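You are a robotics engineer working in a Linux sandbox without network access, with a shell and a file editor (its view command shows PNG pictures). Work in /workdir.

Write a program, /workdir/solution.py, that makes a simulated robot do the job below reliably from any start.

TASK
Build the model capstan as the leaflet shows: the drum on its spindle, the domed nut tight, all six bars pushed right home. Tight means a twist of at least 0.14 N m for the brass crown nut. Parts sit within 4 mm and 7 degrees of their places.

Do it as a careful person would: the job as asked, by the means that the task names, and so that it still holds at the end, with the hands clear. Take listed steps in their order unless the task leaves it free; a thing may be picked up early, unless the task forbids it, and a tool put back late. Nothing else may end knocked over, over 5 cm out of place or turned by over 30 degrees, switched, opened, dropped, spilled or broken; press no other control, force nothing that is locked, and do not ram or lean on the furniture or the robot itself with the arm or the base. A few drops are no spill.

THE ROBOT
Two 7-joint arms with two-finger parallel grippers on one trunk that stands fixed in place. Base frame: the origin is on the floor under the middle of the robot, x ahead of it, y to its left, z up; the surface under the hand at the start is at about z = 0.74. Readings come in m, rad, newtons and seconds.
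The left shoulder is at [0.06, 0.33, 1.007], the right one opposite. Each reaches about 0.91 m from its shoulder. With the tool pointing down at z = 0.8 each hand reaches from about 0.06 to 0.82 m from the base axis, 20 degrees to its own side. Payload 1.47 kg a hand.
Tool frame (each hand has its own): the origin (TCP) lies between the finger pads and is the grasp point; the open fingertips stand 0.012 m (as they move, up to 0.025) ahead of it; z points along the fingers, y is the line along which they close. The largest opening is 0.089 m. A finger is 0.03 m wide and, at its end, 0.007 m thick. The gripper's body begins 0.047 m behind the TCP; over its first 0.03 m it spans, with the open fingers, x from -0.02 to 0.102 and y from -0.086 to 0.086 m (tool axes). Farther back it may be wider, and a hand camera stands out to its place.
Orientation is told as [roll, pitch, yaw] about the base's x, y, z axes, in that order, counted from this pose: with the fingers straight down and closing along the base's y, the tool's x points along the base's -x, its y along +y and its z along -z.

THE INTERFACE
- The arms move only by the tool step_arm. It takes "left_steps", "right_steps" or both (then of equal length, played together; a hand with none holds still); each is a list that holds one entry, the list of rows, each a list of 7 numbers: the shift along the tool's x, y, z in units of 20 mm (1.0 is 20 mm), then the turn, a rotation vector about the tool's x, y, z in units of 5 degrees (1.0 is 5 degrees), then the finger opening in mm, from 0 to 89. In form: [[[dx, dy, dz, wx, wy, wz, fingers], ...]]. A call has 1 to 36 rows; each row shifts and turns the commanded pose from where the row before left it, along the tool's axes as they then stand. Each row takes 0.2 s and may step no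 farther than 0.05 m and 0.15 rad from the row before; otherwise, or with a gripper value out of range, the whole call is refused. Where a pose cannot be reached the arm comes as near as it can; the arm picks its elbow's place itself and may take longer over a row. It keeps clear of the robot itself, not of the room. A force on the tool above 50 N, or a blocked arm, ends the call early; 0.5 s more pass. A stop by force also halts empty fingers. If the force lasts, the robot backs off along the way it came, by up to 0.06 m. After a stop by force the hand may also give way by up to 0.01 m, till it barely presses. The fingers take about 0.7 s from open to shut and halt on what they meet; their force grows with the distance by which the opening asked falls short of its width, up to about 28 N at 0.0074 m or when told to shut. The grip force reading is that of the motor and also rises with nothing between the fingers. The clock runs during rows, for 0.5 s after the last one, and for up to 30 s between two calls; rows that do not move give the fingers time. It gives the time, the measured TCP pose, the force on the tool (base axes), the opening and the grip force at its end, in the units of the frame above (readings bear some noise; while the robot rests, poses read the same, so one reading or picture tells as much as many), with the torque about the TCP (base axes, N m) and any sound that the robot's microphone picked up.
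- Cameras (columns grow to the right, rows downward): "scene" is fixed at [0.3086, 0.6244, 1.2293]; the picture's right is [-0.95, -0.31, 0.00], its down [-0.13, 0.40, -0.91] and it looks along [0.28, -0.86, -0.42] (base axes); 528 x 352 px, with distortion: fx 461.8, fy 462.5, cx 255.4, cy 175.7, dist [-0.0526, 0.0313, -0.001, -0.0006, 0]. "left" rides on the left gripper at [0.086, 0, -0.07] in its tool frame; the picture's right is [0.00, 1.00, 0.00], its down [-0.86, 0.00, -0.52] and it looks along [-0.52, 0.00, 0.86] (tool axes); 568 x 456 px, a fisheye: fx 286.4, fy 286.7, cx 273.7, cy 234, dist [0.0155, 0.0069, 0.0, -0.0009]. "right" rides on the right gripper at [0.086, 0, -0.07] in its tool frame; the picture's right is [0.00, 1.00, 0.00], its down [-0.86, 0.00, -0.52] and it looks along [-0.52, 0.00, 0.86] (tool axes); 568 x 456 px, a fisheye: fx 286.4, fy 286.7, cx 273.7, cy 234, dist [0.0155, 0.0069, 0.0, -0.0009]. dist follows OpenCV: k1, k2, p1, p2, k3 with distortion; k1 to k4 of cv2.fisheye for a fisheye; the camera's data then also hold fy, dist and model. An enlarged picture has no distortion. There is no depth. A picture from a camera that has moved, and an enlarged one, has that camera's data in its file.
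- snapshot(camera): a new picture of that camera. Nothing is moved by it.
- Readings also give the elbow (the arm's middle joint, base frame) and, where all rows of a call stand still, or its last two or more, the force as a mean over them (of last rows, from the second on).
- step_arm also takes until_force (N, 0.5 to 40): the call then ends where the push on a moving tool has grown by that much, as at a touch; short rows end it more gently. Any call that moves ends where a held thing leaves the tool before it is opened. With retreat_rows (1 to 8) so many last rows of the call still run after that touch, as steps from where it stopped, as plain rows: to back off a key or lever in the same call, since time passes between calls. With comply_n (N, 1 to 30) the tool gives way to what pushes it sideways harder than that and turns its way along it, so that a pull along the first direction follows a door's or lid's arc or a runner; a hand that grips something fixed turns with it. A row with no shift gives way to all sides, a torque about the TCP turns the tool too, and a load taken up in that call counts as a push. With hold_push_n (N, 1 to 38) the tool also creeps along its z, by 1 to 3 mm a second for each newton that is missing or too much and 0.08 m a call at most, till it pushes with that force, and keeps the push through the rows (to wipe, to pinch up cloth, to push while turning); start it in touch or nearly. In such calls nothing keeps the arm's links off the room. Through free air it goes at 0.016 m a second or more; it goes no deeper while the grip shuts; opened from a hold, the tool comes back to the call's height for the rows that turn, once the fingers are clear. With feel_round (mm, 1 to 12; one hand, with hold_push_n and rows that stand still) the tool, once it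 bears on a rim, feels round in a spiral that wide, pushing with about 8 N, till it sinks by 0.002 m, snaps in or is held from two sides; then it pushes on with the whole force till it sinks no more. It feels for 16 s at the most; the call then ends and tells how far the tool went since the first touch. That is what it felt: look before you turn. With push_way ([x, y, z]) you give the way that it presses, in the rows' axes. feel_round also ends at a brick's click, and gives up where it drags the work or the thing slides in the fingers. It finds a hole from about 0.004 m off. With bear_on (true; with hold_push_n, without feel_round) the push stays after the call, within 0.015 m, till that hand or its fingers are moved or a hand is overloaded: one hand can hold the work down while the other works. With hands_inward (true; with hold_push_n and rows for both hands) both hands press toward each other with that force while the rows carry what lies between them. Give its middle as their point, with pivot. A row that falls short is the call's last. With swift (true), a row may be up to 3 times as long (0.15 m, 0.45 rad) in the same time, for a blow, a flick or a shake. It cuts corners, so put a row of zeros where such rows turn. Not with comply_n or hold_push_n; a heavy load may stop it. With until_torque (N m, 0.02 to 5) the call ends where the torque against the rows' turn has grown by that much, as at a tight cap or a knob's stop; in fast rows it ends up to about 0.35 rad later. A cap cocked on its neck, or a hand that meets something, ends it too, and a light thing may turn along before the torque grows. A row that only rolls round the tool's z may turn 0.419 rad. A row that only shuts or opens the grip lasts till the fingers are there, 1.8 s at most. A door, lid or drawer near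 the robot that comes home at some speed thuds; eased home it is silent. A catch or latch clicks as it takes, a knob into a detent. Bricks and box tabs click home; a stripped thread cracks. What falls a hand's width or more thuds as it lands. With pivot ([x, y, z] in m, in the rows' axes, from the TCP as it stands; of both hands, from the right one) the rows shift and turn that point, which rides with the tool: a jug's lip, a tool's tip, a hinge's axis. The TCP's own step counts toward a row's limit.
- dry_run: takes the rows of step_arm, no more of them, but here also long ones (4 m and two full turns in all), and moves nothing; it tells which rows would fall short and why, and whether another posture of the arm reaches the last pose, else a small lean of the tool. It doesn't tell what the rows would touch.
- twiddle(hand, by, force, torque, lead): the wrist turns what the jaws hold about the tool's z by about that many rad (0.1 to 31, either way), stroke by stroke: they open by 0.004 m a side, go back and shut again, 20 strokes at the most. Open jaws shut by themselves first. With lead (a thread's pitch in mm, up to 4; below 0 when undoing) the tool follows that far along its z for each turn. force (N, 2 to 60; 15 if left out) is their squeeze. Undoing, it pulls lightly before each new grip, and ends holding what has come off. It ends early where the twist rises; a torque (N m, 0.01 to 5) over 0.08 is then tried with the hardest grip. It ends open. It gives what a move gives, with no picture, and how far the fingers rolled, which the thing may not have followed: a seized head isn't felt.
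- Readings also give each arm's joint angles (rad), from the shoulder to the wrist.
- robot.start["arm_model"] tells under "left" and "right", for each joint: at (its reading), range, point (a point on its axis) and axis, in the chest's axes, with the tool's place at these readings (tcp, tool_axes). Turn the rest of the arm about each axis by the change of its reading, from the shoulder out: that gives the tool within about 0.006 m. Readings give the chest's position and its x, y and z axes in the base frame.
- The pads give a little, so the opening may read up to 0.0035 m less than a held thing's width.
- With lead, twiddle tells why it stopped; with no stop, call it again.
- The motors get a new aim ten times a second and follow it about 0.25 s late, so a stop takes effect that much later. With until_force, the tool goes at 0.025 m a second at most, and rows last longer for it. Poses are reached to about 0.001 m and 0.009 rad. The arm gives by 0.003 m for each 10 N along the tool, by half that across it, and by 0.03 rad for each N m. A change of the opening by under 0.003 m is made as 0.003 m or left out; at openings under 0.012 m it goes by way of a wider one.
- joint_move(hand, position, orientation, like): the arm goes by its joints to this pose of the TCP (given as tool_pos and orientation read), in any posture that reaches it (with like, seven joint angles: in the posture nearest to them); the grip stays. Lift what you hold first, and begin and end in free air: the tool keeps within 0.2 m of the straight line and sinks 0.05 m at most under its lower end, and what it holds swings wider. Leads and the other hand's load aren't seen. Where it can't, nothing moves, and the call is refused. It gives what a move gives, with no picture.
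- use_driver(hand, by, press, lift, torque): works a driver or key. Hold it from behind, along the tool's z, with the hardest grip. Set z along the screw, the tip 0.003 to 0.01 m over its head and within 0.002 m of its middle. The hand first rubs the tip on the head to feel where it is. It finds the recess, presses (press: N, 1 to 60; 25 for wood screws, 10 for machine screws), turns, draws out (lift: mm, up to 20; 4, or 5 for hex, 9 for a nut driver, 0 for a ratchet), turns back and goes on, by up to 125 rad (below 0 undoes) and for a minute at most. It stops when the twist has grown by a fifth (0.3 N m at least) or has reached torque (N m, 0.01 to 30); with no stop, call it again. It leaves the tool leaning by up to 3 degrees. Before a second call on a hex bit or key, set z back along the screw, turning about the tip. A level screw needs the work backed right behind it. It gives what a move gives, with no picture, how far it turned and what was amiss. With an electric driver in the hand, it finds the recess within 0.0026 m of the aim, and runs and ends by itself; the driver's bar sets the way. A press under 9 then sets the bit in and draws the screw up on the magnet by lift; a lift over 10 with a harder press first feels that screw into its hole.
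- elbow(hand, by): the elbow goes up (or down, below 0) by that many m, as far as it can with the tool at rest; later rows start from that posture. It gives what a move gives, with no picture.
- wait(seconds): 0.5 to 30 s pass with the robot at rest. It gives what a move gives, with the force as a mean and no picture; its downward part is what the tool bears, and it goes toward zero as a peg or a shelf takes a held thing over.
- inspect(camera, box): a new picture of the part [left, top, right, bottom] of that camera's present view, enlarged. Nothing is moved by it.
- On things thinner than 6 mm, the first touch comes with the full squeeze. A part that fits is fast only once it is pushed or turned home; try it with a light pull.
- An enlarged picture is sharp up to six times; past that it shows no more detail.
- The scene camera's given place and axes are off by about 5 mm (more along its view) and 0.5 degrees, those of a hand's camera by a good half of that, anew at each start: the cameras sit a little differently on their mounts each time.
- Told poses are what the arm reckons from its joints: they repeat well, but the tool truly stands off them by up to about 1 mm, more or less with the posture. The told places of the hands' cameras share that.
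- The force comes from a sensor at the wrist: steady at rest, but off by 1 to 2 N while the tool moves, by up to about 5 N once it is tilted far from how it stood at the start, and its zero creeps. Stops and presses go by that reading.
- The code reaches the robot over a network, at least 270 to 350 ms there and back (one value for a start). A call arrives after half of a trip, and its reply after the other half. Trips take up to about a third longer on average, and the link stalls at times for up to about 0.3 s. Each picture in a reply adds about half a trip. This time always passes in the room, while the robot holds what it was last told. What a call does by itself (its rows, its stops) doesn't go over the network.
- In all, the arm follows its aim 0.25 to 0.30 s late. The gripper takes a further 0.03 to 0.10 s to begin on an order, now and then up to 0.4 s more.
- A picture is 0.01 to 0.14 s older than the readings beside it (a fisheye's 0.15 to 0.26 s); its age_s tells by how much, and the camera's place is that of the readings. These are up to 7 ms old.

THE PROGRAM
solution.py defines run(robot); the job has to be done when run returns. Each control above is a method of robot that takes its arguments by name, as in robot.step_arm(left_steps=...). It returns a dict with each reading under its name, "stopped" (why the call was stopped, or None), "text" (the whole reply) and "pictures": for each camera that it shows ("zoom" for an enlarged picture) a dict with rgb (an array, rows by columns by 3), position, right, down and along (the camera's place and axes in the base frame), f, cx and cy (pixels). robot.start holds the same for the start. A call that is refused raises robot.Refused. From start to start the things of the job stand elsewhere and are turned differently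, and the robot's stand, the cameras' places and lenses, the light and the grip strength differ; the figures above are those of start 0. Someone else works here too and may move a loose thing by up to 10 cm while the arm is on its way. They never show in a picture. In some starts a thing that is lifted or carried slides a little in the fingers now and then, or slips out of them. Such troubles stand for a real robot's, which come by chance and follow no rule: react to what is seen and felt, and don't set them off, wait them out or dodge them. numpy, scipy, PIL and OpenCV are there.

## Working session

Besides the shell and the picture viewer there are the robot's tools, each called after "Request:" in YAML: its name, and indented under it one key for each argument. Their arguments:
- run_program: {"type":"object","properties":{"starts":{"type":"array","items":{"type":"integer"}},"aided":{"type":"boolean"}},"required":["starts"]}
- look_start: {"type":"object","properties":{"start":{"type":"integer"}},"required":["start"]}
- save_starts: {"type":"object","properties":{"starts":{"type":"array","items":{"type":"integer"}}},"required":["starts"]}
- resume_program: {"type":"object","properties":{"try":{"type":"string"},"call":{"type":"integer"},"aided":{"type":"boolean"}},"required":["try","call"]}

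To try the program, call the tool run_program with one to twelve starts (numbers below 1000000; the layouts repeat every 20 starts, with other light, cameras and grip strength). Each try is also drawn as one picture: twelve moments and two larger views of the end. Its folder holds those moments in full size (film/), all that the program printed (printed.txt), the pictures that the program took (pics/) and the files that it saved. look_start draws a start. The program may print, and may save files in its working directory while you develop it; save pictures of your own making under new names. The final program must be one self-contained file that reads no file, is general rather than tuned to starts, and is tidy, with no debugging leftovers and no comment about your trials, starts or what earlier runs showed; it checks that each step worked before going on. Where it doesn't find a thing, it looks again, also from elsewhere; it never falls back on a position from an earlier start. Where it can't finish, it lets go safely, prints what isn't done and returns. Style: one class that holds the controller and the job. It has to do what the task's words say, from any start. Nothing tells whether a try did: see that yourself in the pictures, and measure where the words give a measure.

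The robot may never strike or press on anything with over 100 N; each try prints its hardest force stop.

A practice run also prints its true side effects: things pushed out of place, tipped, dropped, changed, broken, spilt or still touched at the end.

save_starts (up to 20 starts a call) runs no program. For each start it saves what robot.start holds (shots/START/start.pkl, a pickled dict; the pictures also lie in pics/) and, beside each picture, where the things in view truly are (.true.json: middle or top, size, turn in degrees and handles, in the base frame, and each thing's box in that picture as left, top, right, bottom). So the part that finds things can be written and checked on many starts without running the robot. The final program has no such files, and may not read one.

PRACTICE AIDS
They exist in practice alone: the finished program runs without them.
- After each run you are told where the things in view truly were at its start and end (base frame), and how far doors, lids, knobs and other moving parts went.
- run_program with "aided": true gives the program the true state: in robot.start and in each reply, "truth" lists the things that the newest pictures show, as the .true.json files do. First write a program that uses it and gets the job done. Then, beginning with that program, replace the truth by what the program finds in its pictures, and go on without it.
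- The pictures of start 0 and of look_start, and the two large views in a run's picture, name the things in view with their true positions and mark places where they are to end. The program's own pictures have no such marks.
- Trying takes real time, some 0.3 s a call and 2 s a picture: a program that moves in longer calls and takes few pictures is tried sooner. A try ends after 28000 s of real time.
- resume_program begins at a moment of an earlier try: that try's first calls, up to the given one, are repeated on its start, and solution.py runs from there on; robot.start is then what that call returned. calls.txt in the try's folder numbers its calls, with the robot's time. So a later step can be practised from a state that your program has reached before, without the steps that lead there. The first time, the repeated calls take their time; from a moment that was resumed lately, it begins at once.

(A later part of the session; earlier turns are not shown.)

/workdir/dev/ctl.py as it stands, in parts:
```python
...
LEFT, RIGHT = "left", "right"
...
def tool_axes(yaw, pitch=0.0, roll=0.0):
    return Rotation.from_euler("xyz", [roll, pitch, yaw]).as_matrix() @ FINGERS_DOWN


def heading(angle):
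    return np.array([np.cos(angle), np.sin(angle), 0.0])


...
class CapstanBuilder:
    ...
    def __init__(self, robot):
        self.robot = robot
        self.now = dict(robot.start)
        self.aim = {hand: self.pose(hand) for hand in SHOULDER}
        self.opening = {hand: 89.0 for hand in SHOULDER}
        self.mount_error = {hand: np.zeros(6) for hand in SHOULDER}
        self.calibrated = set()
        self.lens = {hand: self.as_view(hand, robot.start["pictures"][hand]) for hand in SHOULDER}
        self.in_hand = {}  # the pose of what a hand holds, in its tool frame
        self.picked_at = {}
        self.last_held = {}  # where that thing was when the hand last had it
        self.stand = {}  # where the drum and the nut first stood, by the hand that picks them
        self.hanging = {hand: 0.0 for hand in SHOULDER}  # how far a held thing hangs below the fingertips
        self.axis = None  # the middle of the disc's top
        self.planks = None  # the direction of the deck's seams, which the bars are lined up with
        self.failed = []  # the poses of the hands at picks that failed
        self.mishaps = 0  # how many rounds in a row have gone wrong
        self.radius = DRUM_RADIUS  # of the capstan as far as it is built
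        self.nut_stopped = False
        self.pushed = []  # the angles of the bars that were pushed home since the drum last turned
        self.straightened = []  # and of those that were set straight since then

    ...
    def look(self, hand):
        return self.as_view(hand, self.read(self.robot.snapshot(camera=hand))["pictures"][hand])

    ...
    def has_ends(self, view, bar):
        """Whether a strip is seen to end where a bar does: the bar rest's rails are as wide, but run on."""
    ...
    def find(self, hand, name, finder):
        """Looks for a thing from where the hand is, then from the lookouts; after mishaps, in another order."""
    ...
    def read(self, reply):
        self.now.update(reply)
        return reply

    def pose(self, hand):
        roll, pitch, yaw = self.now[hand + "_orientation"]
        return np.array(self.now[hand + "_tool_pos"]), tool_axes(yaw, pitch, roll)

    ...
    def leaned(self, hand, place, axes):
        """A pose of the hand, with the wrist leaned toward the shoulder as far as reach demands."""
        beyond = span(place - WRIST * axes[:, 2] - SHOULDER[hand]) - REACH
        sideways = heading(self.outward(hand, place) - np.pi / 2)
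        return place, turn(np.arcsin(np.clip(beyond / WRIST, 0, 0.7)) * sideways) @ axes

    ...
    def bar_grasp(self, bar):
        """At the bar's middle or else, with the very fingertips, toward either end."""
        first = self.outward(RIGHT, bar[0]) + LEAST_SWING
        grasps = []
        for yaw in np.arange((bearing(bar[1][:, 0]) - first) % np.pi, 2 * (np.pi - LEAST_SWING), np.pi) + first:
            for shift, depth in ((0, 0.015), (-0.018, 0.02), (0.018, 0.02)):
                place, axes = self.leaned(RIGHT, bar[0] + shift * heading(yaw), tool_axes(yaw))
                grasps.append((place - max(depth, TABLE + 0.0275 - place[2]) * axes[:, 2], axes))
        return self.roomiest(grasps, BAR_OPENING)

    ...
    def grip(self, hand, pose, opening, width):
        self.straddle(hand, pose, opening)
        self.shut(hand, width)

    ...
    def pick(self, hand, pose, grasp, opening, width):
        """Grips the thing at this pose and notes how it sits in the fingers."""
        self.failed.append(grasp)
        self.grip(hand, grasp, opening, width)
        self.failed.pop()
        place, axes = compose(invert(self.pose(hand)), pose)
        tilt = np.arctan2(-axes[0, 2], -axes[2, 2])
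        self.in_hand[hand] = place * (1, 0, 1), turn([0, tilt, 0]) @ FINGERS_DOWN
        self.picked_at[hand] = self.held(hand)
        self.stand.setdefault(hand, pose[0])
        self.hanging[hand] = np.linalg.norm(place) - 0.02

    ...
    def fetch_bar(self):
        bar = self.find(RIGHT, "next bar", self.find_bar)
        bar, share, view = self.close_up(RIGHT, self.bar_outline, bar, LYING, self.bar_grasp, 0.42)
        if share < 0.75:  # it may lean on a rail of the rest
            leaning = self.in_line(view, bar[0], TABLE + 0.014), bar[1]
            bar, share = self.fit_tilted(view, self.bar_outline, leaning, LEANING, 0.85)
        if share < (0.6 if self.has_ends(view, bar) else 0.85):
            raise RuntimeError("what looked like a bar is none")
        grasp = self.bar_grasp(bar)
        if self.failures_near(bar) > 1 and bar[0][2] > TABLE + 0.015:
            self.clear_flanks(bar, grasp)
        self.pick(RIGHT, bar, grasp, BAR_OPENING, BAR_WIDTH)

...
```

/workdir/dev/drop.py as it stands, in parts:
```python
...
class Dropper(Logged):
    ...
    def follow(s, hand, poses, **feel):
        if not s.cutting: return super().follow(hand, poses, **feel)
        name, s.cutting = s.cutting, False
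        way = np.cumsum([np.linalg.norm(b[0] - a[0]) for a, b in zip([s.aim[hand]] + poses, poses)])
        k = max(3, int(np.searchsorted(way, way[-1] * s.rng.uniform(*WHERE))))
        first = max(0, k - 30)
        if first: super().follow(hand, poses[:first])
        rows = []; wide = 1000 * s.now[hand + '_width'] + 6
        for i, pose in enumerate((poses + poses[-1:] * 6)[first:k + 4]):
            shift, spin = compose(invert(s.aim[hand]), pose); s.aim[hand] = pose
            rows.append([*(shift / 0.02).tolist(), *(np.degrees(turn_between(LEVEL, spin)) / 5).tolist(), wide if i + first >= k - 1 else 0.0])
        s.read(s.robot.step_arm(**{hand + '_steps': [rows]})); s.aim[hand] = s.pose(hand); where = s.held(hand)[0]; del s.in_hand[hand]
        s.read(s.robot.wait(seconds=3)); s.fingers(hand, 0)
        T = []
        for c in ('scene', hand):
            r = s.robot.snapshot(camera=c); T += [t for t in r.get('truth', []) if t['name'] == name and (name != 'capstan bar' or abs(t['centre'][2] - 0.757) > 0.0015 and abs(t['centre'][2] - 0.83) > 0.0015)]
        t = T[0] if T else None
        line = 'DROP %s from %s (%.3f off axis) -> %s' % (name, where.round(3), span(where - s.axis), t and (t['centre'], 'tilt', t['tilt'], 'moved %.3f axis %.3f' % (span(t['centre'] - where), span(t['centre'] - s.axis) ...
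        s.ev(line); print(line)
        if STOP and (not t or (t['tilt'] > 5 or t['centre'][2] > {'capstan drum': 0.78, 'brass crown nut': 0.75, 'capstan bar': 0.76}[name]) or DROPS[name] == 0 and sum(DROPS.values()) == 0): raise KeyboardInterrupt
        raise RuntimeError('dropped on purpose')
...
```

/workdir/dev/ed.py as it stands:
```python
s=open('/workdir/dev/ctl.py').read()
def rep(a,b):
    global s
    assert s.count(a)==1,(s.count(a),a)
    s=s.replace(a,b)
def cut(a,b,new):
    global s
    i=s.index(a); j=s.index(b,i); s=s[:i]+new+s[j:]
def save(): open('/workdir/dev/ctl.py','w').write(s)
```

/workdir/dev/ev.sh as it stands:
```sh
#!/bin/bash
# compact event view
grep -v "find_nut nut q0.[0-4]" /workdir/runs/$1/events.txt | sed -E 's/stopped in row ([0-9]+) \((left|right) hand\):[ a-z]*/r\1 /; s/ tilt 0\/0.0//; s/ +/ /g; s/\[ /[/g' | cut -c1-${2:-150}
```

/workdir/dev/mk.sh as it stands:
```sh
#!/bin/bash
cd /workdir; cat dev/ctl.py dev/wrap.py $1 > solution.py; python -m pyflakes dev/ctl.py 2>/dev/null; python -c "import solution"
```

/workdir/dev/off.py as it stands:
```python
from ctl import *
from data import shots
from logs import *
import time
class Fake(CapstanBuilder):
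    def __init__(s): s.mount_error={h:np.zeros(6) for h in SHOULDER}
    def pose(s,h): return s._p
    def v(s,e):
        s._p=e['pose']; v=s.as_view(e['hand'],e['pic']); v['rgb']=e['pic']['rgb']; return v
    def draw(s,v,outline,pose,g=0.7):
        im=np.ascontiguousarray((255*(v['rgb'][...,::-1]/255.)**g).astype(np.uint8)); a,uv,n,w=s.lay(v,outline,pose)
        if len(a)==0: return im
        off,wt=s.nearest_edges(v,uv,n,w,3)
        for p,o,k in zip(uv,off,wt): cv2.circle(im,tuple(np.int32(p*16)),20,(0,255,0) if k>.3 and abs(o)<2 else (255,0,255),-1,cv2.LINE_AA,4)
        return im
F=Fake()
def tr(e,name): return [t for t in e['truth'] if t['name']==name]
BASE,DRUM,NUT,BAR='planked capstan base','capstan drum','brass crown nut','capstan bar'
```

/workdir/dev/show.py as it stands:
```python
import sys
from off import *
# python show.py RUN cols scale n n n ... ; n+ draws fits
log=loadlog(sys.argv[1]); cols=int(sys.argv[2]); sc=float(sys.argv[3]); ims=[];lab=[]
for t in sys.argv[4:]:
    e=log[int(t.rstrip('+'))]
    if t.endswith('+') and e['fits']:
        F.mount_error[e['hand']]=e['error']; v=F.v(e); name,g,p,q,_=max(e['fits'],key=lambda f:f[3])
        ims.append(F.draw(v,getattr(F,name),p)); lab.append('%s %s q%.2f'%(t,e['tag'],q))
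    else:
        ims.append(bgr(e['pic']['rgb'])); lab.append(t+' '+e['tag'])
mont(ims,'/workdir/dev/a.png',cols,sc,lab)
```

```bash
cd /workdir/dev; python show.py 069_start329 3 0.9 125+ 130+ 134+ 138+ 146+ 144; cd ..; dev/ev.sh 069_start329 150 | grep -E "DROP|PROBLEM|straddle|> follow"  | tail -40 | cut -c1-150
```

```text
 359.5 straddle [0.563 -0.054 0.768] swing 5.37 room 16.4
 378.4 DROP brass crown nut from [0.563 -0.054 0.879] (0.134 off axis) -> ([0.563, -0.054, 0.748], 'tilt', 0, 'moved 0.000 axis 0.134')
 378.4 PROBLEM dropped on purpose ['mount_nut', 'place_nut', 'sight_base', 'travel', 'travel', 'go', 'follow'] [0.5632, -0.0543, 0.9059] [-0.002, 0.00
 414.8 straddle [0.562 -0.055 0.768] swing 5.32 room 15.3
 446.6 > follow r7 [0.6956, -0.0271, 0.8783] [0.8, 0.1, 0.3]
 456.1 straddle [0.694 -0.027 0.879] swing 1.20 room -2.2
 535.8 straddle [0.693 -0.029 0.876] swing 1.20 room -4.6
 625.2 straddle [0.693 -0.028 0.873] swing 1.20 room -6.1
 679.9 straddle [0.588 -0.254 0.772] swing 1.49 room 124.4
 709.2 > follow r16 [0.6934, -0.0941, 0.8496] [0.8, -0.5, -0.4]
 719.1 > follow r5 [0.6474, -0.0757, 0.8499] [0.3, 0.3, -0.2]
 736.5 straddle [0.546 -0.259 0.772] swing 1.57 room 105.8
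 775.8 > follow r3 [0.6463, -0.076, 0.8499] [0.0, 0.4, -0.2]
 797.7 straddle [0.671 -0.244 0.772] swing 1.60 room 68.8
 827.2 > follow r16 [0.7093, -0.0921, 0.8477] [0.9, -0.6, -0.3]
 837.1 > follow r5 [0.6469, -0.0758, 0.8478] [0.4, -0.1, -0.2]
 859.0 straddle [0.713 -0.239 0.773] swing 1.51 room 71.1
 888.8 > follow r16 [0.7107, -0.0908, 0.8493] [0.4, -0.4, -0.5]
 898.6 > follow r4 [0.648, -0.0752, 0.8486] [0.2, 0.2, 0.0]
 933.8 straddle [0.755 -0.234 0.773] swing 1.55 room 67.2
 952.7 DROP capstan bar from [0.677 -0.234 0.883] (0.207 off axis) -> ([0.739, -0.239, 0.745], 'tilt', 0, 'moved 0.062 axis 0.216')
 952.7 PROBLEM dropped on purpose ['mount_bars', 'insert_bar', 'sight_base', 'travel', 'travel', 'go', 'follow'] [0.6768, -0.2346, 0.8982] [-0.005, 0.
 976.9 straddle [0.739 -0.24 0.768] swing 2.93 room 41.6
 996.5 DROP capstan bar from [0.629 -0.235 0.88 ] (0.217 off axis) -> ([0.684, -0.233, 0.752], 'tilt', 166, 'moved 0.055 axis 0.205')
 996.5 PROBLEM dropped on purpose ['mount_bars', 'insert_bar', 'sight_base', 'travel', 'travel', 'go', 'follow'] [0.6295, -0.2354, 0.901] [-0.004, 0.0
1020.6 straddle [0.629 -0.249 0.772] swing 1.58 room 73.9
1047.2 > follow r15 [0.7116, -0.0914, 0.8492] [1.0, -0.5, -0.3]
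1057.0 > follow r5 [0.6466, -0.0751, 0.8494] [-0.1, -0.3, 0.0]
1079.8 PROBLEM what looked like a bar is none ['mount_bars', 'fetch_bar'] [0.6862, -0.2308, 0.8175] [-0.003, 0.004, 2.674] [0.267, 0.717, -0.148, 1.46
1101.7 straddle [0.683 -0.235 0.768] swing 2.57 room 32.0
1110.2 > follow r8 [0.683, -0.2344, 0.7772] [0.7, 0.6, 1.1]
1110.2 PROBLEM the fingers met something on their way in ['mount_bars', 'fetch_bar', 'pick', 'grip', 'straddle', 'straddle'] [0.683, -0.2344, 0.7772] 
1137.7 PROBLEM what looked like a bar is none ['mount_bars', 'fetch_bar'] [0.701, -0.2372, 0.818] [-0.009, -0.007, 2.662] [0.216, 0.768, -0.106, 1.367
1164.8 PROBLEM what looked like a bar is none ['mount_bars', 'fetch_bar'] [0.6738, -0.2323, 0.8202] [0.0, -0.005, 2.712] [0.41, 0.696, -0.33, 1.518, 0
1212.5 PROBLEM what looked like a bar is none ['mount_bars', 'fetch_bar'] [0.7021, -0.241, 0.8179] [0.003, 0.002, 2.667] [0.393, 0.803, -0.365, 1.358,
1251.5 PROBLEM what looked like a bar is none ['mount_bars', 'fetch_bar'] [0.7024, -0.2406, 0.8193] [0.0, 0.004, 2.665] [0.223, 0.768, -0.119, 1.367, 
1282.4 PROBLEM what looked like a bar is none ['mount_bars', 'fetch_bar'] [0.6066, -0.2876, 0.8182] [0.0, -0.005, -3.007] [0.707, 0.567, -0.709, 1.876
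1313.6 PROBLEM what looked like a bar is none ['mount_bars', 'fetch_bar'] [0.7024, -0.2397, 0.8185] [0.003, 0.0, 2.665] [0.105, 0.77, 0.051, 1.358, -0
1340.4 PROBLEM what looked like a bar is none ['mount_bars', 'fetch_bar'] [0.7008, -0.2399, 0.8177] [-0.003, -0.002, 2.67] [0.122, 0.763, 0.024, 1.374
1367.1 PROBLEM what looked like a bar is none ['mount_bars', 'fetch_bar'] [0.6752, -0.2324, 0.8219] [-0.005, 0.002, 2.716] [0.305, 0.675, -0.192, 1.52
```

View /workdir/dev/a.png

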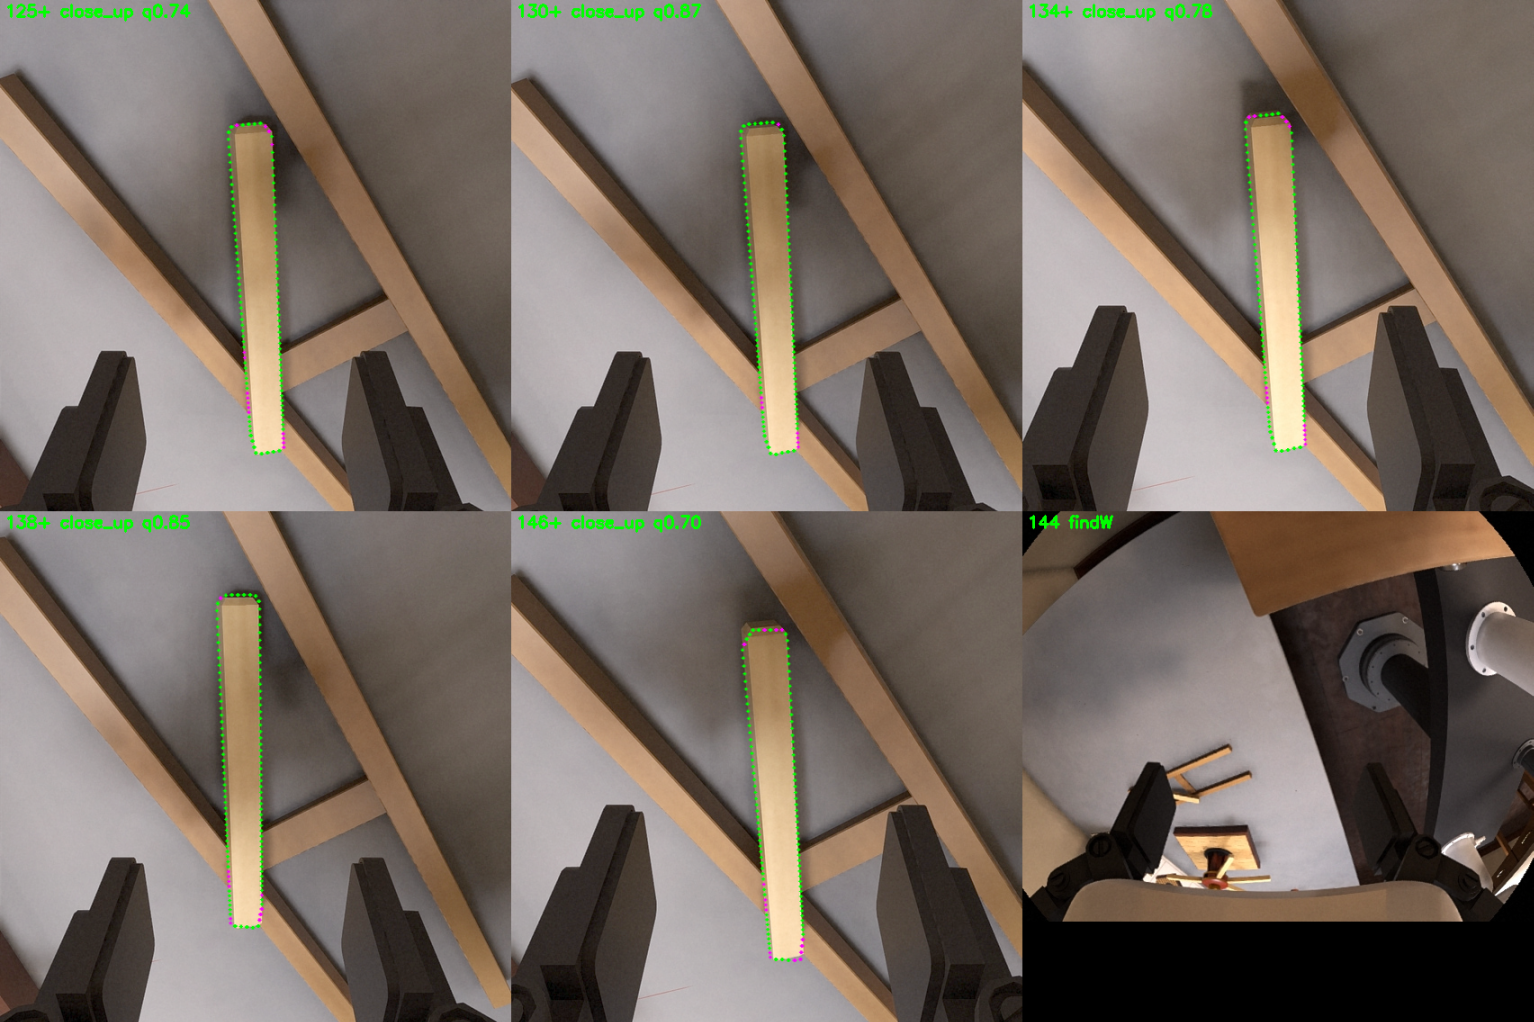

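```bash
cd /workdir/dev; cp ctl.py ctl_069.py; python - <<'E'
from ed import *
rep('''        if share < (0.6 if self.has_ends(view, bar) else 0.85):
''','''        if share < 0.6 or share < 0.85 and not self.has_ends(self.look(RIGHT), bar):
''')
rep('''            for shift, depth in ((0, 0.015), (-0.018, 0.02), (0.018, 0.02)):
                place, axes = self.leaned(RIGHT, bar[0] + shift * heading(yaw), tool_axes(yaw))
''','''            along = bar[1][:, 0] * np.sign(bar[1][:, 0] @ heading(yaw))
            for shift, depth in ((0, 0.015), (-0.018, 0.021), (0.018, 0.021)):
                place, axes = self.leaned(RIGHT, bar[0] + shift * along, tool_axes(yaw))
''')
rep('''        self.failed.append(grasp)
        self.grip(hand, grasp, opening, width)
''','''        self.last_held[hand] = pose[0]
        self.failed.append(grasp)
        self.grip(hand, grasp, opening, width)
''')
rep("self.last_held = {}  # where that thing was when the hand last had it","self.last_held = {}  # where that thing was when the hand last touched it")
save()
E
sed -i 's/where = s.held(hand)\[0\]; del/where = s.last_held[hand] = s.held(hand)[0]; del/' drop.py; grep -c "s.last_held" drop.py
cd ..; for r in 321 325 329; do echo $r; grep -n -E "wait" runs/069_start$r/calls.txt | head; done; head -3 runs/069_start329/calls.txt; awk '$0 ~ / 105[0-9]\.| 106[0-9]\./' runs/069_start329/calls.txt | cut -c1-120
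```

```text
1
321
24:24 46.9 s wait
87:87 165.5 s wait
325
24:24 43.0 s wait
92:92 171.0 s wait
329
24:24 46.6 s wait
181:181 376.5 s wait
378:378 951.0 s wait
399:399 994.8 s wait
1 5.5 s joint_move
2 6.9 s joint_move
3 7.2 s snapshot
426 1055.2 s step_arm
427 1057.0 s step_arm
428 1058.7 s step_arm
429 1060.7 s step_arm
430 1065.8 s step_arm
431 1066.1 s inspect
432 1066.7 s inspect
433 1067.3 s snapshot
```

```bash
cd /workdir; tail -1 dev/probe.py; L=$(tail -1 dev/probe.py); cat dev/drop.py > dev/probe.py; echo "$L" >> dev/probe.py; dev/mk.sh dev/probe.py
```

```text
DROPS={'capstan drum':1,'brass crown nut':1,'capstan bar':2}; SKIP={'capstan bar':5}; WHERE=(0.05,0.7); STOP=False; SEED=1; LIMIT=16
```

Request:
run_program:
  starts: [321,325,329]
  aided: true

```text
start 321: the program ran to its end; ended at 938 s after 379 calls; force stops 0; side effects: none; picture: runs/070_start321/film.png
truly, at the start (base frame, m): planked capstan base middle [0.679, -0.045, 0.798], turned -93.0 degrees; capstan drum middle [0.663, 0.158, 0.778], turned 46.0 degrees; capstan bar middle [0.493, -0.256, 0.757], turned -87.0 degrees; capstan bar middle [0.535, -0.255, 0.757], turned -92.0 degrees; capstan bar middle [0.577, -0.255, 0.757], turned -88.0 degrees; capstan bar middle [0.619, -0.254, 0.757], turned -86.0 degrees; capstan bar middle [0.661, -0.253, 0.757], turned -91.0 degrees; capstan bar middle [0.703, -0.253, 0.757], turned -89.0 degrees; brass crown nut middle [0.487, -0.093, 0.748], turned 43.0 degrees; safety goggles middle [0.2, -0.65, 0.987], turned -180.0 degrees; bar rest middle [0.598, -0.254, 0.746], turned -89.0 degrees
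truly, at the end (base frame, m): planked capstan base middle [0.679, -0.044, 0.798], turned -93.0 degrees; capstan drum middle [0.678, -0.043, 0.807], turned 82.0 degrees; capstan bar middle [0.625, -0.003, 0.83], turned 143.0 degrees; capstan bar middle [0.685, 0.022, 0.83], turned 85.0 degrees; capstan bar middle [0.732, -0.083, 0.83], turned -36.0 degrees; capstan bar middle [0.74, -0.017, 0.83], turned 23.0 degrees; capstan bar middle [0.617, -0.07, 0.83], turned -156.0 degrees; capstan bar middle [0.671, -0.109, 0.83], turned -96.0 degrees; brass crown nut middle [0.679, -0.044, 0.854], turned 38.0 degrees; bar rest middle [0.598, -0.254, 0.746], turned -89.0 degrees; towing winch middle [0.491, 0.385, 0.753], turned -96.0 degrees; orange funnel middle [0.558, 0.31, 0.761], turned -90.0 degrees; green tugboat deck middle [0.461, 0.612, 0.754], turned -90.0 degrees; ballast bar middle [0.603, 0.385, 0.748], turned -87.0 degrees; brass thumb nut middle [0.623, 0.31, 0.748], turned 90.0 degrees; blue rudder servo middle [0.658, 0.385, 0.754], turned -80.0 degrees
DROP capstan drum from [0.663 0.156 0.879] (0.205 off axis) -> ([0.677, 0.153, 0.778], 'tilt', 0, 'moved 0.015 axis 0.201')
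drum on the spindle: dropped on purpose
DROP brass crown nut from [ 0.645 -0.047  0.88 ] (0.034 off axis) -> ([0.532, -0.042, 0.748], 'tilt', 0, 'moved 0.113 axis 0.147')
nut tight: dropped on purpose
DROP capstan bar from [ 0.535 -0.251  0.88 ] (0.251 off axis) -> None
six bars home: dropped on purpose
DROP capstan bar from [ 0.534 -0.256  0.88 ] (0.256 off axis) -> None
six bars home: dropped on purpose
the capstan is built

start 325: the program ran to its end; ended at 1318 s after 556 calls; force stops 0; side effects: none; picture: runs/070_start325/film.png
truly, at the start (base frame, m): planked capstan base middle [0.456, 0.025, 0.798], turned 92.0 degrees; capstan drum middle [0.444, 0.178, 0.778], turned -67.0 degrees; capstan bar middle [0.388, -0.189, 0.757], turned -87.0 degrees; capstan bar middle [0.43, -0.188, 0.757], turned -92.0 degrees; capstan bar middle [0.472, -0.187, 0.757], turned -88.0 degrees; capstan bar middle [0.514, -0.186, 0.757], turned -86.0 degrees; capstan bar middle [0.556, -0.185, 0.757], turned -91.0 degrees; capstan bar middle [0.598, -0.184, 0.757], turned -89.0 degrees; brass crown nut middle [0.295, -0.192, 0.748], turned 12.0 degrees; bar rest middle [0.493, -0.186, 0.746], turned -89.0 degrees; safety goggles middle [0.1, -0.65, 0.987], turned 180.0 degrees; orange funnel middle [0.458, 0.31, 0.761], turned -90.0 degrees
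truly, at the end (base frame, m): planked capstan base middle [0.464, 0.047, 0.798], turned 95.0 degrees; capstan drum middle [0.464, 0.047, 0.807], turned -118.0 degrees; capstan bar middle [0.531, 0.051, 0.83], turned 4.0 degrees; capstan bar middle [0.398, 0.044, 0.83], turned -177.0 degrees; capstan bar middle [0.449, -0.083, 0.745], turned -127.0 degrees; capstan bar middle [0.494, 0.107, 0.83], turned 64.0 degrees; capstan bar middle [0.432, -0.011, 0.83], turned -119.0 degrees; capstan bar middle [0.428, 0.103, 0.83], turned 124.0 degrees; brass crown nut middle [0.464, 0.047, 0.854], turned 9.0 degrees; towing winch middle [0.391, 0.385, 0.753], turned -96.0 degrees; ballast bar middle [0.453, 0.385, 0.748], turned -93.0 degrees; orange funnel middle [0.458, 0.31, 0.761], turned -90.0 degrees; ballast bar middle [0.503, 0.385, 0.748], turned -87.0 degrees; bar rest middle [0.493, -0.186, 0.746], turned -88.0 degrees; blue rudder servo middle [0.558, 0.385, 0.754], turned -80.0 degrees; brass thumb nut middle [0.523, 0.31, 0.748], turned 90.0 degrees
DROP capstan drum from [0.444 0.177 0.876] (0.155 off axis) -> ([0.445, 0.178, 0.778], 'tilt', 0, 'moved 0.002 axis 0.156')
drum on the spindle: dropped on purpose
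drum on the spindle: stopped in row 7 (left hand): the held thing left the tool; the commanded pose is now the measured one
letting go: the part slipped out of the fingers
drum on the spindle: the left hand did not get where it was sent
DROP brass crown nut from [0.313 0.024 0.88 ] (0.145 off axis) -> ([0.292, 0.003, 0.748], 'tilt', 0, 'moved 0.030 axis 0.167')
nut tight: dropped on purpose
DROP capstan bar from [ 0.414 -0.06   0.885] (0.096 off axis) -> None
six bars home: dropped on purpose
six bars home: the fingers met something on their way in
DROP capstan bar from [ 0.414 -0.144  0.885] (0.175 off axis) -> None
six bars home: dropped on purpose
six bars home: the fingers met something on their way in
six bars home: the fingers met something on their way in
six bars home: the fingers met something on their way in
six bars home: it is not clear how the part sits in the fingers
six bars home: the fingers met something on their way in
six bars home: the fingers met something on their way in
six bars home: the fingers met something on their way in
six bars home: the fingers met something on their way in
six bars home: the fingers met something on their way in
dev limit

start 329: the program ran to its end; ended at 1106 s after 440 calls; force stops 0; side effects: none; picture: runs/070_start329/film.png
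truly, at the start (base frame, m): planked capstan base middle [0.709, -0.016, 0.798], turned -12.0 degrees; capstan drum middle [0.723, 0.191, 0.778], turned -93.0 degrees; capstan bar middle [0.548, -0.258, 0.757], turned -81.0 degrees; capstan bar middle [0.589, -0.253, 0.757], turned -86.0 degrees; capstan bar middle [0.631, -0.248, 0.757], turned -82.0 degrees; capstan bar middle [0.673, -0.243, 0.757], turned -80.0 degrees; capstan bar middle [0.714, -0.238, 0.757], turned -85.0 degrees; capstan bar middle [0.756, -0.233, 0.757], turned -83.0 degrees; brass crown nut middle [0.564, -0.054, 0.748], turned 58.0 degrees; safety goggles middle [0.25, -0.65, 0.987], turned -180.0 degrees; bar rest middle [0.652, -0.246, 0.746], turned -83.0 degrees
truly, at the end (base frame, m): planked capstan base middle [0.694, -0.025, 0.798], turned -12.0 degrees; capstan drum middle [0.694, -0.025, 0.807], turned -131.0 degrees; capstan bar middle [0.759, -0.037, 0.83], turned -11.0 degrees; capstan bar middle [0.716, -0.088, 0.83], turned -71.0 degrees; capstan bar middle [0.65, -0.074, 0.83], turned -132.0 degrees; capstan bar middle [0.737, 0.025, 0.83], turned 49.0 degrees; capstan bar middle [0.672, 0.038, 0.83], turned 109.0 degrees; capstan bar middle [0.628, -0.012, 0.83], turned 169.0 degrees; brass crown nut middle [0.694, -0.025, 0.854], turned 152.0 degrees; bar rest middle [0.652, -0.246, 0.746], turned -83.0 degrees; towing winch middle [0.541, 0.385, 0.753], turned -96.0 degrees; ballast bar middle [0.603, 0.385, 0.748], turned -93.0 degrees; orange funnel middle [0.608, 0.31, 0.761], turned -90.0 degrees; ballast bar middle [0.653, 0.385, 0.748], turned -87.0 degrees; brass thumb nut middle [0.673, 0.31, 0.748], turned 90.0 degrees; safety goggles middle [0.25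, -0.65, 0.987], turned -180.0 degrees
DROP capstan drum from [0.711 0.038 0.88 ] (0.054 off axis) -> ([0.722, 0.243, 0.768], 'tilt', 88, 'moved 0.206 axis 0.259')
drum on the spindle: dropped on purpose
DROP brass crown nut from [ 0.563 -0.054  0.879] (0.135 off axis) -> ([0.571, -0.056, 0.748], 'tilt', 0, 'moved 0.008 axis 0.128')
nut tight: dropped on purpose
DROP capstan bar from [ 0.678 -0.234  0.883] (0.209 off axis) -> None
six bars home: dropped on purpose
DROP capstan bar from [ 0.63  -0.231  0.885] (0.215 off axis) -> None
six bars home: dropped on purpose
the capstan is built
```

```bash
cd /workdir; dev/ev.sh 070_start325 170 | grep -E "DROP|PROBLEM|straddle|> follow|close_up|BARS" | tail -62 | cut -c1-130 | sed -E "s/\['mount_bars'.*\] \[0/ [0/"
```

```text
 806.4 BARS -39:1.0/0.0 21:1.1/-0.0 J 0.201 planks 91 derr 1.5 perr -1.2
 814.3 #104 close_up bar q0.85 [0.4432 -0.1881 0.7581] err [0.3 -1.1 -1.1] tilt 0/0.2 
 814.3 straddle [0.443 -0.188 0.773] swing 1.39 room 66.7
 822.4 > follow r7 [0.4439, -0.1881, 0.7871] [-0.2, 0.2, 0.1]
 822.4 PROBLEM the fingers met something on their way in  [0.44
 830.4 BARS -39:1.0/0.0 21:0.9/-0.0 J 0.232 planks 91 derr 1.5 perr -1.2
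 838.3 #108 close_up bar q0.88 [0.4435 -0.1883 0.7588] err [0.5 -1.4 -1.8] tilt 0/0.4 
 838.3 straddle [0.447 -0.206 0.78 ] swing 1.44 room 84.8
 846.8 > follow r8 [0.4476, -0.2052, 0.787] [-0.3, 0.4, -0.2]
 846.8 PROBLEM the fingers met something on their way in  [0.44
 872.6 BARS -39:0.7/0.0 21:0.9/-0.0 J 0.565 planks 91 derr 1.4 perr -1.2
 885.0 #112 close_up bar q0.91 [0.5986 -0.1842 0.7581] err [0.2 -0.6 -1.1] tilt 0/0.2 
 885.0 straddle [0.599 -0.184 0.773] swing 1.33 room 90.4
 915.8 > follow r16 [0.4931, -0.0313, 0.8487] [0.3, -0.9, -1.1]
 925.4 > follow r4 [0.4274, -0.033, 0.8488] [-0.2, -0.3, -1.3]
 934.4 BARS -39:0.8/0.7 21:0.9/0.4 -99:0.7/-1.2 J 0.311 planks 91 derr 0.4 perr -1.2
 942.3 #118 close_up bar q0.85 [0.4161 -0.1668 0.7595] err [2. -0.5 -2.5] tilt 0/0.4 
 942.3 straddle [0.422 -0.184 0.781] swing 1.50 room 54.3
 950.7 > follow r8 [0.4224, -0.1838, 0.7871] [-1.4, -0.4, 1.5]
 950.7 PROBLEM the fingers met something on their way in  [0.42
 958.3 BARS -39:1.0/0.8 21:1.0/0.2 -99:0.7/-1.1 J 0.321 planks 91 derr 0.5 perr -1.2
 965.5 #122 close_up bar q0.77 [0.416 -0.166 0.7588] err [1.2 -0.7 -1.8] tilt 0/0.1 
 965.5 straddle [0.447 -0.261 0.781] swing 1.70 room 133.2
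 981.8 > follow r24 [0.4206, -0.1797, 0.7811] [-0.1, -0.2, -0.9]
 981.8 straddle [0.411 -0.149 0.78 ] swing 1.40 room 19.3
1004.0 PROBLEM it is not clear how the part sits in the fingers  [0.5252, 
1013.1 > follow r9 [0.4116, -0.1458, 0.7824] [0.1, -0.1, -0.2]
1029.3 BARS -38:0.8/0.6 22:3.5/0.9 -98:0.6/-1.1 J 0.435 planks 91 derr 1.3 perr -4.2
1042.5 #132 close_up bar q0.92 [0.4491 -0.0845 0.7483] err [1.2 -0.9 -3.3] tilt 0/0.3 
1042.5 straddle [0.438 -0.099 0.769] swing 0.38 room -7.0
1050.4 > follow r20 [0.4388, -0.0993, 0.7823] [-0.2, -0.7, 2.1]
1050.4 PROBLEM the fingers met something on their way in  [0.43
1065.0 BARS -38:0.6/0.7 22:0.9/-0.0 -98:0.5/-0.8 J 0.464 planks 91 derr 1.3 perr -4.2
1075.5 #136 close_up bar q0.73 [0.4014 -0.1239 0.7552] err [-0.8 -0.8 -2.3] tilt 9/0.1 
1075.5 straddle [0.41 -0.142 0.778] swing 1.54 room 29.0
1104.8 > follow r16 [0.5139, -0.0245, 0.8542] [0.7, -0.6, -1.1]
1114.2 > follow r3 [0.4264, -0.0305, 0.8548] [-0.8, -0.4, -1.6]
1123.5 BARS -39:0.8/0.1 21:1.2/-0.1 -159:1.6/-1.7 -99:0.5/0.2 J 0.283 planks 91 derr 0.8 perr -4.2
1132.4 #142 close_up bar q0.85 [0.4518 -0.0816 0.7497] err [2.8 1.4 -4.7] tilt 0/0.2 
1132.4 straddle [0.441 -0.096 0.771] swing 3.52 room -22.6
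1144.1 > follow r25 [0.4413, -0.0958, 0.7795] [-0.2, -0.3, 1.8]
1144.1 PROBLEM the fingers met something on their way in  [0.44
1153.5 BARS -40:0.7/0.2 20:0.9/0.6 -160:1.1/-1.2 -100:0.3/0.3 J 0.274 planks 91 derr 1.2 perr -4.2
1161.7 #146 close_up bar q1.00 [0.45 -0.0832 0.7462] err [-0.4 -1. -1.2] tilt 0/0.1 
1161.7 straddle [0.45 -0.083 0.768] swing 0.36 room -25.7
1172.9 > follow r23 [0.4521, -0.0829, 0.7968] [0.4, 0.5, 1.5]
1172.9 PROBLEM the fingers met something on their way in  [0.45
1187.7 BARS -40:1.0/0.1 20:1.2/0.8 -160:1.3/-1.6 -100:0.5/0.1 J 0.346 planks 91 derr 0.6 perr -4.2
1200.4 #150 close_up bar q0.90 [0.557 -0.1852 0.7582] err [1.2 -1. -1.2] tilt 0/0.2 
1200.4 straddle [0.557 -0.185 0.773] swing 1.28 room 95.5
1227.3 > follow r15 [0.4999, -0.0095, 0.8474] [0.1, -0.5, -1.0]
1237.0 > follow r4 [0.4352, -0.0121, 0.8479] [-0.4, -0.5, -0.9]
1246.2 BARS -38:0.9/0.0 22:1.1/1.1 142:1.4/-0.1 -158:1.6/-1.1 -98:0.6/-0.7 J 0.068 planks 91 derr 1.6 perr -4.2
1255.0 #156 close_up bar q0.84 [0.4537 -0.0785 0.7546] err [6.5 1.1 -9.5] tilt 0/0.1 
1255.0 straddle [0.443 -0.093 0.776] swing 0.37 room -14.1
1276.0 > follow r23 [0.4425, -0.094, 0.7948] [-1.4, -1.4, -0.3]
1276.0 PROBLEM the fingers met something on their way in  [0.44
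1284.9 BARS -39:0.9/0.4 21:1.3/1.5 141:1.4/-0.6 -159:1.5/-0.8 -99:0.7/-0.6 J 0.033 planks 91 derr 1.3 perr -4.2
1293.4 #161 close_up bar q0.81 [0.453 -0.0799 0.7518] err [4.9 1.4 -6.8] tilt 0/0.2 
1293.4 straddle [0.453 -0.08 0.768] swing 3.50 room -25.7
1305.1 > follow r23 [0.4543, -0.0797, 0.7974] [-0.2, -0.4, 1.8]
1305.1 PROBLEM the fingers met something on their way in  [0.45
```

```bash
cd /workdir; cat dev/stats.py | head -40; python - <<'E'
import glob,re,os
n=0;rows=[]
for f in sorted(glob.glob('runs/*/events.txt')):
    L=open(f).read().split('\n'); n+=1
    last=None
    for i,l in enumerate(L):
        if ' straddle [' in l: last=l
        if 'left the tool' in l and ' > ' in l or ('PROBLEM' in l and 'slipped out' in l and not any('left the tool' in x for x in L[max(0,i-2):i])):
            try:
                p=[float(x) for x in re.findall(r'\[([-\d., e]+)\]',l)[0].replace(',',' ').split()]
                q=[float(x) for x in re.findall(r'\[([-\d., e]+)\]',last)[0].replace(',',' ').split()]
            except Exception as e: continue
            pr=[x for x in L[i:i+3] if 'PROBLEM' in x]
            st=re.findall(r"\['(\w+)', '(\w+)'(?:, '(\w+)')?",pr[0])[0] if pr and re.findall(r"\['(\w+)', '(\w+)'",pr[0]) else ''
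            print(f.split('/')[1],st,'dt %.0f'%(float(l.split()[0])-float(last.split()[0])),'dxy %.3f dz %.3f'%(((p[0]-q[0])**2+(p[1]-q[1])**2)**.5,p[2]-q[2]))
print(n)
E
```

```text
import sys,glob,re,collections,numpy as np
Q=collections.defaultdict(list); ER=collections.defaultdict(list); sh=[]
for f in sorted(sum([glob.glob('/workdir/runs/%s_*/events.txt'%r) for r in sys.argv[1:]],[])):
    L=open(f).read().split('\n'); name=f.split('/')[-2]; tries=[]; n=0
    for i,l in enumerate(L):
        m=re.match(r'\s*\S+ #\d+ (\w+) (\w+) q(\S+) \[.*?\](?: err \[(.*?)\])?',l)
        if m:
            e=np.array(m[4].split(),float) if m[4] else np.zeros(3)
            good=np.abs(e).max()<12
            Q[m[1],m[2],good].append((float(m[3]),name[4:].replace('start','')))
            if good and float(m[3])>0.4: ER[m[1],m[2]].append(np.abs(e).max())
            if m[1]=='find_nut' and 'shine' in L[i+1]: Q['shine','',good].append((float(L[i+1].split()[-1]),name[9:]))
        if 'socket q' in l: n+=1
        if 'BARS' in l and n: tries.append(n); n=0
    bars=[l for l in L if 'BARS' in l]
    print(name,'tries',tries,'surveys',len(bars),'feel',sum('lower_on' in l for l in L),'rmax',max(re.findall(r', (6\d\.\d)\)',bars[-1]) or [0]) if bars else '',[l.split('PROBLEM')[1].split('[')[0].strip()[:40]+'@'+l.split()[0] for l in L if 'PROBLEM' in l])
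for k in sorted(Q):
    v=sorted(Q[k]); print(k,len(v),'low' if k[2] else 'high',(v[:3] if k[2] else v[::-1][:3]),'med %.2f'%v[len(v)//2][0],'maxerr %.1f'%max(ER[k[:2]]) if k[2] and ER[k[:2]] else '')
045_start4 ('mount_drum', 'right_drum', 'put_back') dt 17 dxy 0.033 dz 0.141
046_start13 ('mount_drum', 'sight_base', 'travel') dt 14 dxy 0.010 dz 0.141
046_start13 ('mount_drum', 'sight_base', 'travel') dt 13 dxy 0.001 dz 0.138
046_start13 ('mount_drum', 'sight_base', 'travel') dt 13 dxy 0.003 dz 0.140
046_start13 ('mount_drum', 'right_drum', 'put_back') dt 17 dxy 0.001 dz 0.102
051_start300 ('mount_nut', 'place_nut', 'sight_base') dt 12 dxy 0.566 dz 0.233
051_start301 ('mount_nut', 'place_nut', 'sight_base') dt 12 dxy 0.476 dz 0.233
051_start302 ('mount_nut', 'place_nut', 'sight_base') dt 13 dxy 0.329 dz 0.232
051_start303 ('mount_bars', 'insert_bar', 'sight_base') dt 12 dxy 0.616 dz 0.227
051_start305 ('mount_drum', 'sight_base', 'travel') dt 14 dxy 0.058 dz 0.141
059_start302 ('roll_nut', 'put_back', 'travel') dt 13 dxy 0.396 dz 0.232
060_start302 ('mount_nut', 'place_nut', 'place_nut') dt 13 dxy 0.301 dz 0.233
063_start302 ('mount_drum', 'sight_base', 'travel') dt 16 dxy 0.005 dz 0.109
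064_start311 ('mount_drum', 'sight_base', 'travel') dt 14 dxy 0.000 dz 0.133
064_start311 ('mount_drum', 'right_drum', 'put_back') dt 16 dxy 0.001 dz 0.136
064_start315 ('mount_bars', 'insert_bar', 'sight_base') dt 14 dxy 0.686 dz 0.224
064_start319 ('mount_drum', 'sight_base', 'travel') dt 13 dxy 0.006 dz 0.139
069_start320 ('mount_drum', 'right_drum', 'put_back') dt 18 dxy 0.001 dz 0.171
069_start320 ('mount_drum', 'right_drum', 'put_back') dt 14 dxy 0.000 dz 0.137
069_start320 ('mount_bars', 'insert_bar', 'sight_base') dt 13 dxy 0.736 dz 0.232
069_start320 ('mount_bars', 'insert_bar', 'sight_base') dt 17 dxy 0.802 dz 0.228
069_start328 ('mount_drum', 'right_drum', 'put_back') dt 12 dxy 0.001 dz 0.085
069_start329 ('mount_drum', 'sight_base', 'travel') dt 13 dxy 0.003 dz 0.141
069_start329 ('mount_drum', 'right_drum', 'put_back') dt 16 dxy 0.001 dz 0.152
070_start325 ('mount_drum', 'sight_base', 'travel') dt 10 dxy 0.000 dz 0.121
145
```

```bash
cd /workdir; python - <<'E'
import glob,re,os
for f in sorted(glob.glob('runs/*/events.txt')):
    L=open(f).read().split('\n')
    last=None
    for i,l in enumerate(L):
        if ' straddle [' in l: last=l
        if 'PROBLEM' in l and ('slipped out' in l or 'left the tool' in l) and last and 'mount_drum' not in l:
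            try:
                p=[float(x) for x in re.findall(r'\[([-\d., e]+)\]',l)[0].replace(',',' ').split()]
                q=[float(x) for x in re.findall(r'\[([-\d., e]+)\]',last)[0].replace(',',' ').split()]
            except Exception as e: continue
            print(f.split('/')[1],re.findall(r"\['(\w+)', '(\w+)'",l)[0],'dt %.0f'%(float(l.split()[0])-float(last.split()[0])),'dxy %.3f dz %.3f'%(((p[0]-q[0])**2+(p[1]-q[1])**2)**.5,p[2]-q[2]), [x[x.find('stopped in row'):][:20] for x in L[i-1:i]])
E
grep -h " held " runs/06*/events.txt runs/070*/events.txt | sed -E 's/.*slid \[([^]]*)\] \[([^]]*)\].*/\1 \2/' | python -c "
import sys,numpy as np
a=np.array([[float(x) for x in l.split()] for l in sys.stdin]); m=np.abs(a[:,:3]).max(1); r=np.abs(a[:,3:]).max(1)
print(len(a),np.percentile(m,[50,90,97,99,100]),np.percentile(r,[50,90,97,99,100]))"
```

```text
051_start300 ('mount_nut', 'place_nut') dt 12 dxy 0.001 dz 0.091 ['stopped in row 5 (ri']
051_start301 ('mount_nut', 'place_nut') dt 12 dxy 0.000 dz 0.127 ['stopped in row 7 (ri']
051_start302 ('mount_nut', 'place_nut') dt 13 dxy 0.001 dz 0.113 ['stopped in row 6 (ri']
051_start303 ('mount_bars', 'insert_bar') dt 12 dxy 0.001 dz 0.074 ['stopped in row 5 (ri']
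059_start302 ('roll_nut', 'put_back') dt 13 dxy 0.000 dz 0.119 ['stopped in row 7 (ri']
060_start302 ('mount_nut', 'place_nut') dt 13 dxy 0.000 dz 0.128 ['stopped in row 7 (ri']
064_start315 ('mount_bars', 'insert_bar') dt 14 dxy 0.059 dz 0.128 ['stopped in row 13 (r']
069_start320 ('mount_bars', 'insert_bar') dt 13 dxy 0.002 dz 0.118 ['stopped in row 7 (ri']
069_start320 ('mount_bars', 'insert_bar') dt 17 dxy 0.334 dz 0.126 ['stopped in row 26 (r']Traceback (most recent call last):
  File "<string>", line 3, in <module>
    a=np.array([[float(x) for x in l.split()] for l in sys.stdin]); m=np.abs(a[:,:3]).max(1); r=np.abs(a[:,3:]).max(1)
                 ~~~~~^^^
ValueError: could not convert string to float: '>'
```

```bash
cd /workdir; awk 'length>120{print FILENAME": "FNR": "length}' dev/ctl.py; python -m pyflakes dev/ctl.py; python - <<'E'
import re,ast
s=open('dev/ctl.py').read(); t=ast.parse(s)
names=[n.name for n in ast.walk(t) if isinstance(n,ast.FunctionDef)]
for n in t.body:
    if isinstance(n,ast.Assign):
        names+=[x.id for x in ast.walk(n.targets[0]) if isinstance(x,ast.Name)]
names+=re.findall(r'self\.(\w+) = ',s)
print([n for n in set(names) if len(re.findall(r'\b'+n+r'\b',s))<2])
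print(re.findall(r'open\(|truth|pickle|print\(.*',s))
E
cp dev/ctl.py solution.py
```

```text
['__init__']
['print(f"{name}: {problem}")', 'print(f"letting go: {problem}")', 'print("not done: " + ", ".join(step[1] for step in steps) if steps else "the capstan is built")']
python3.13: No module named pyflakes
```

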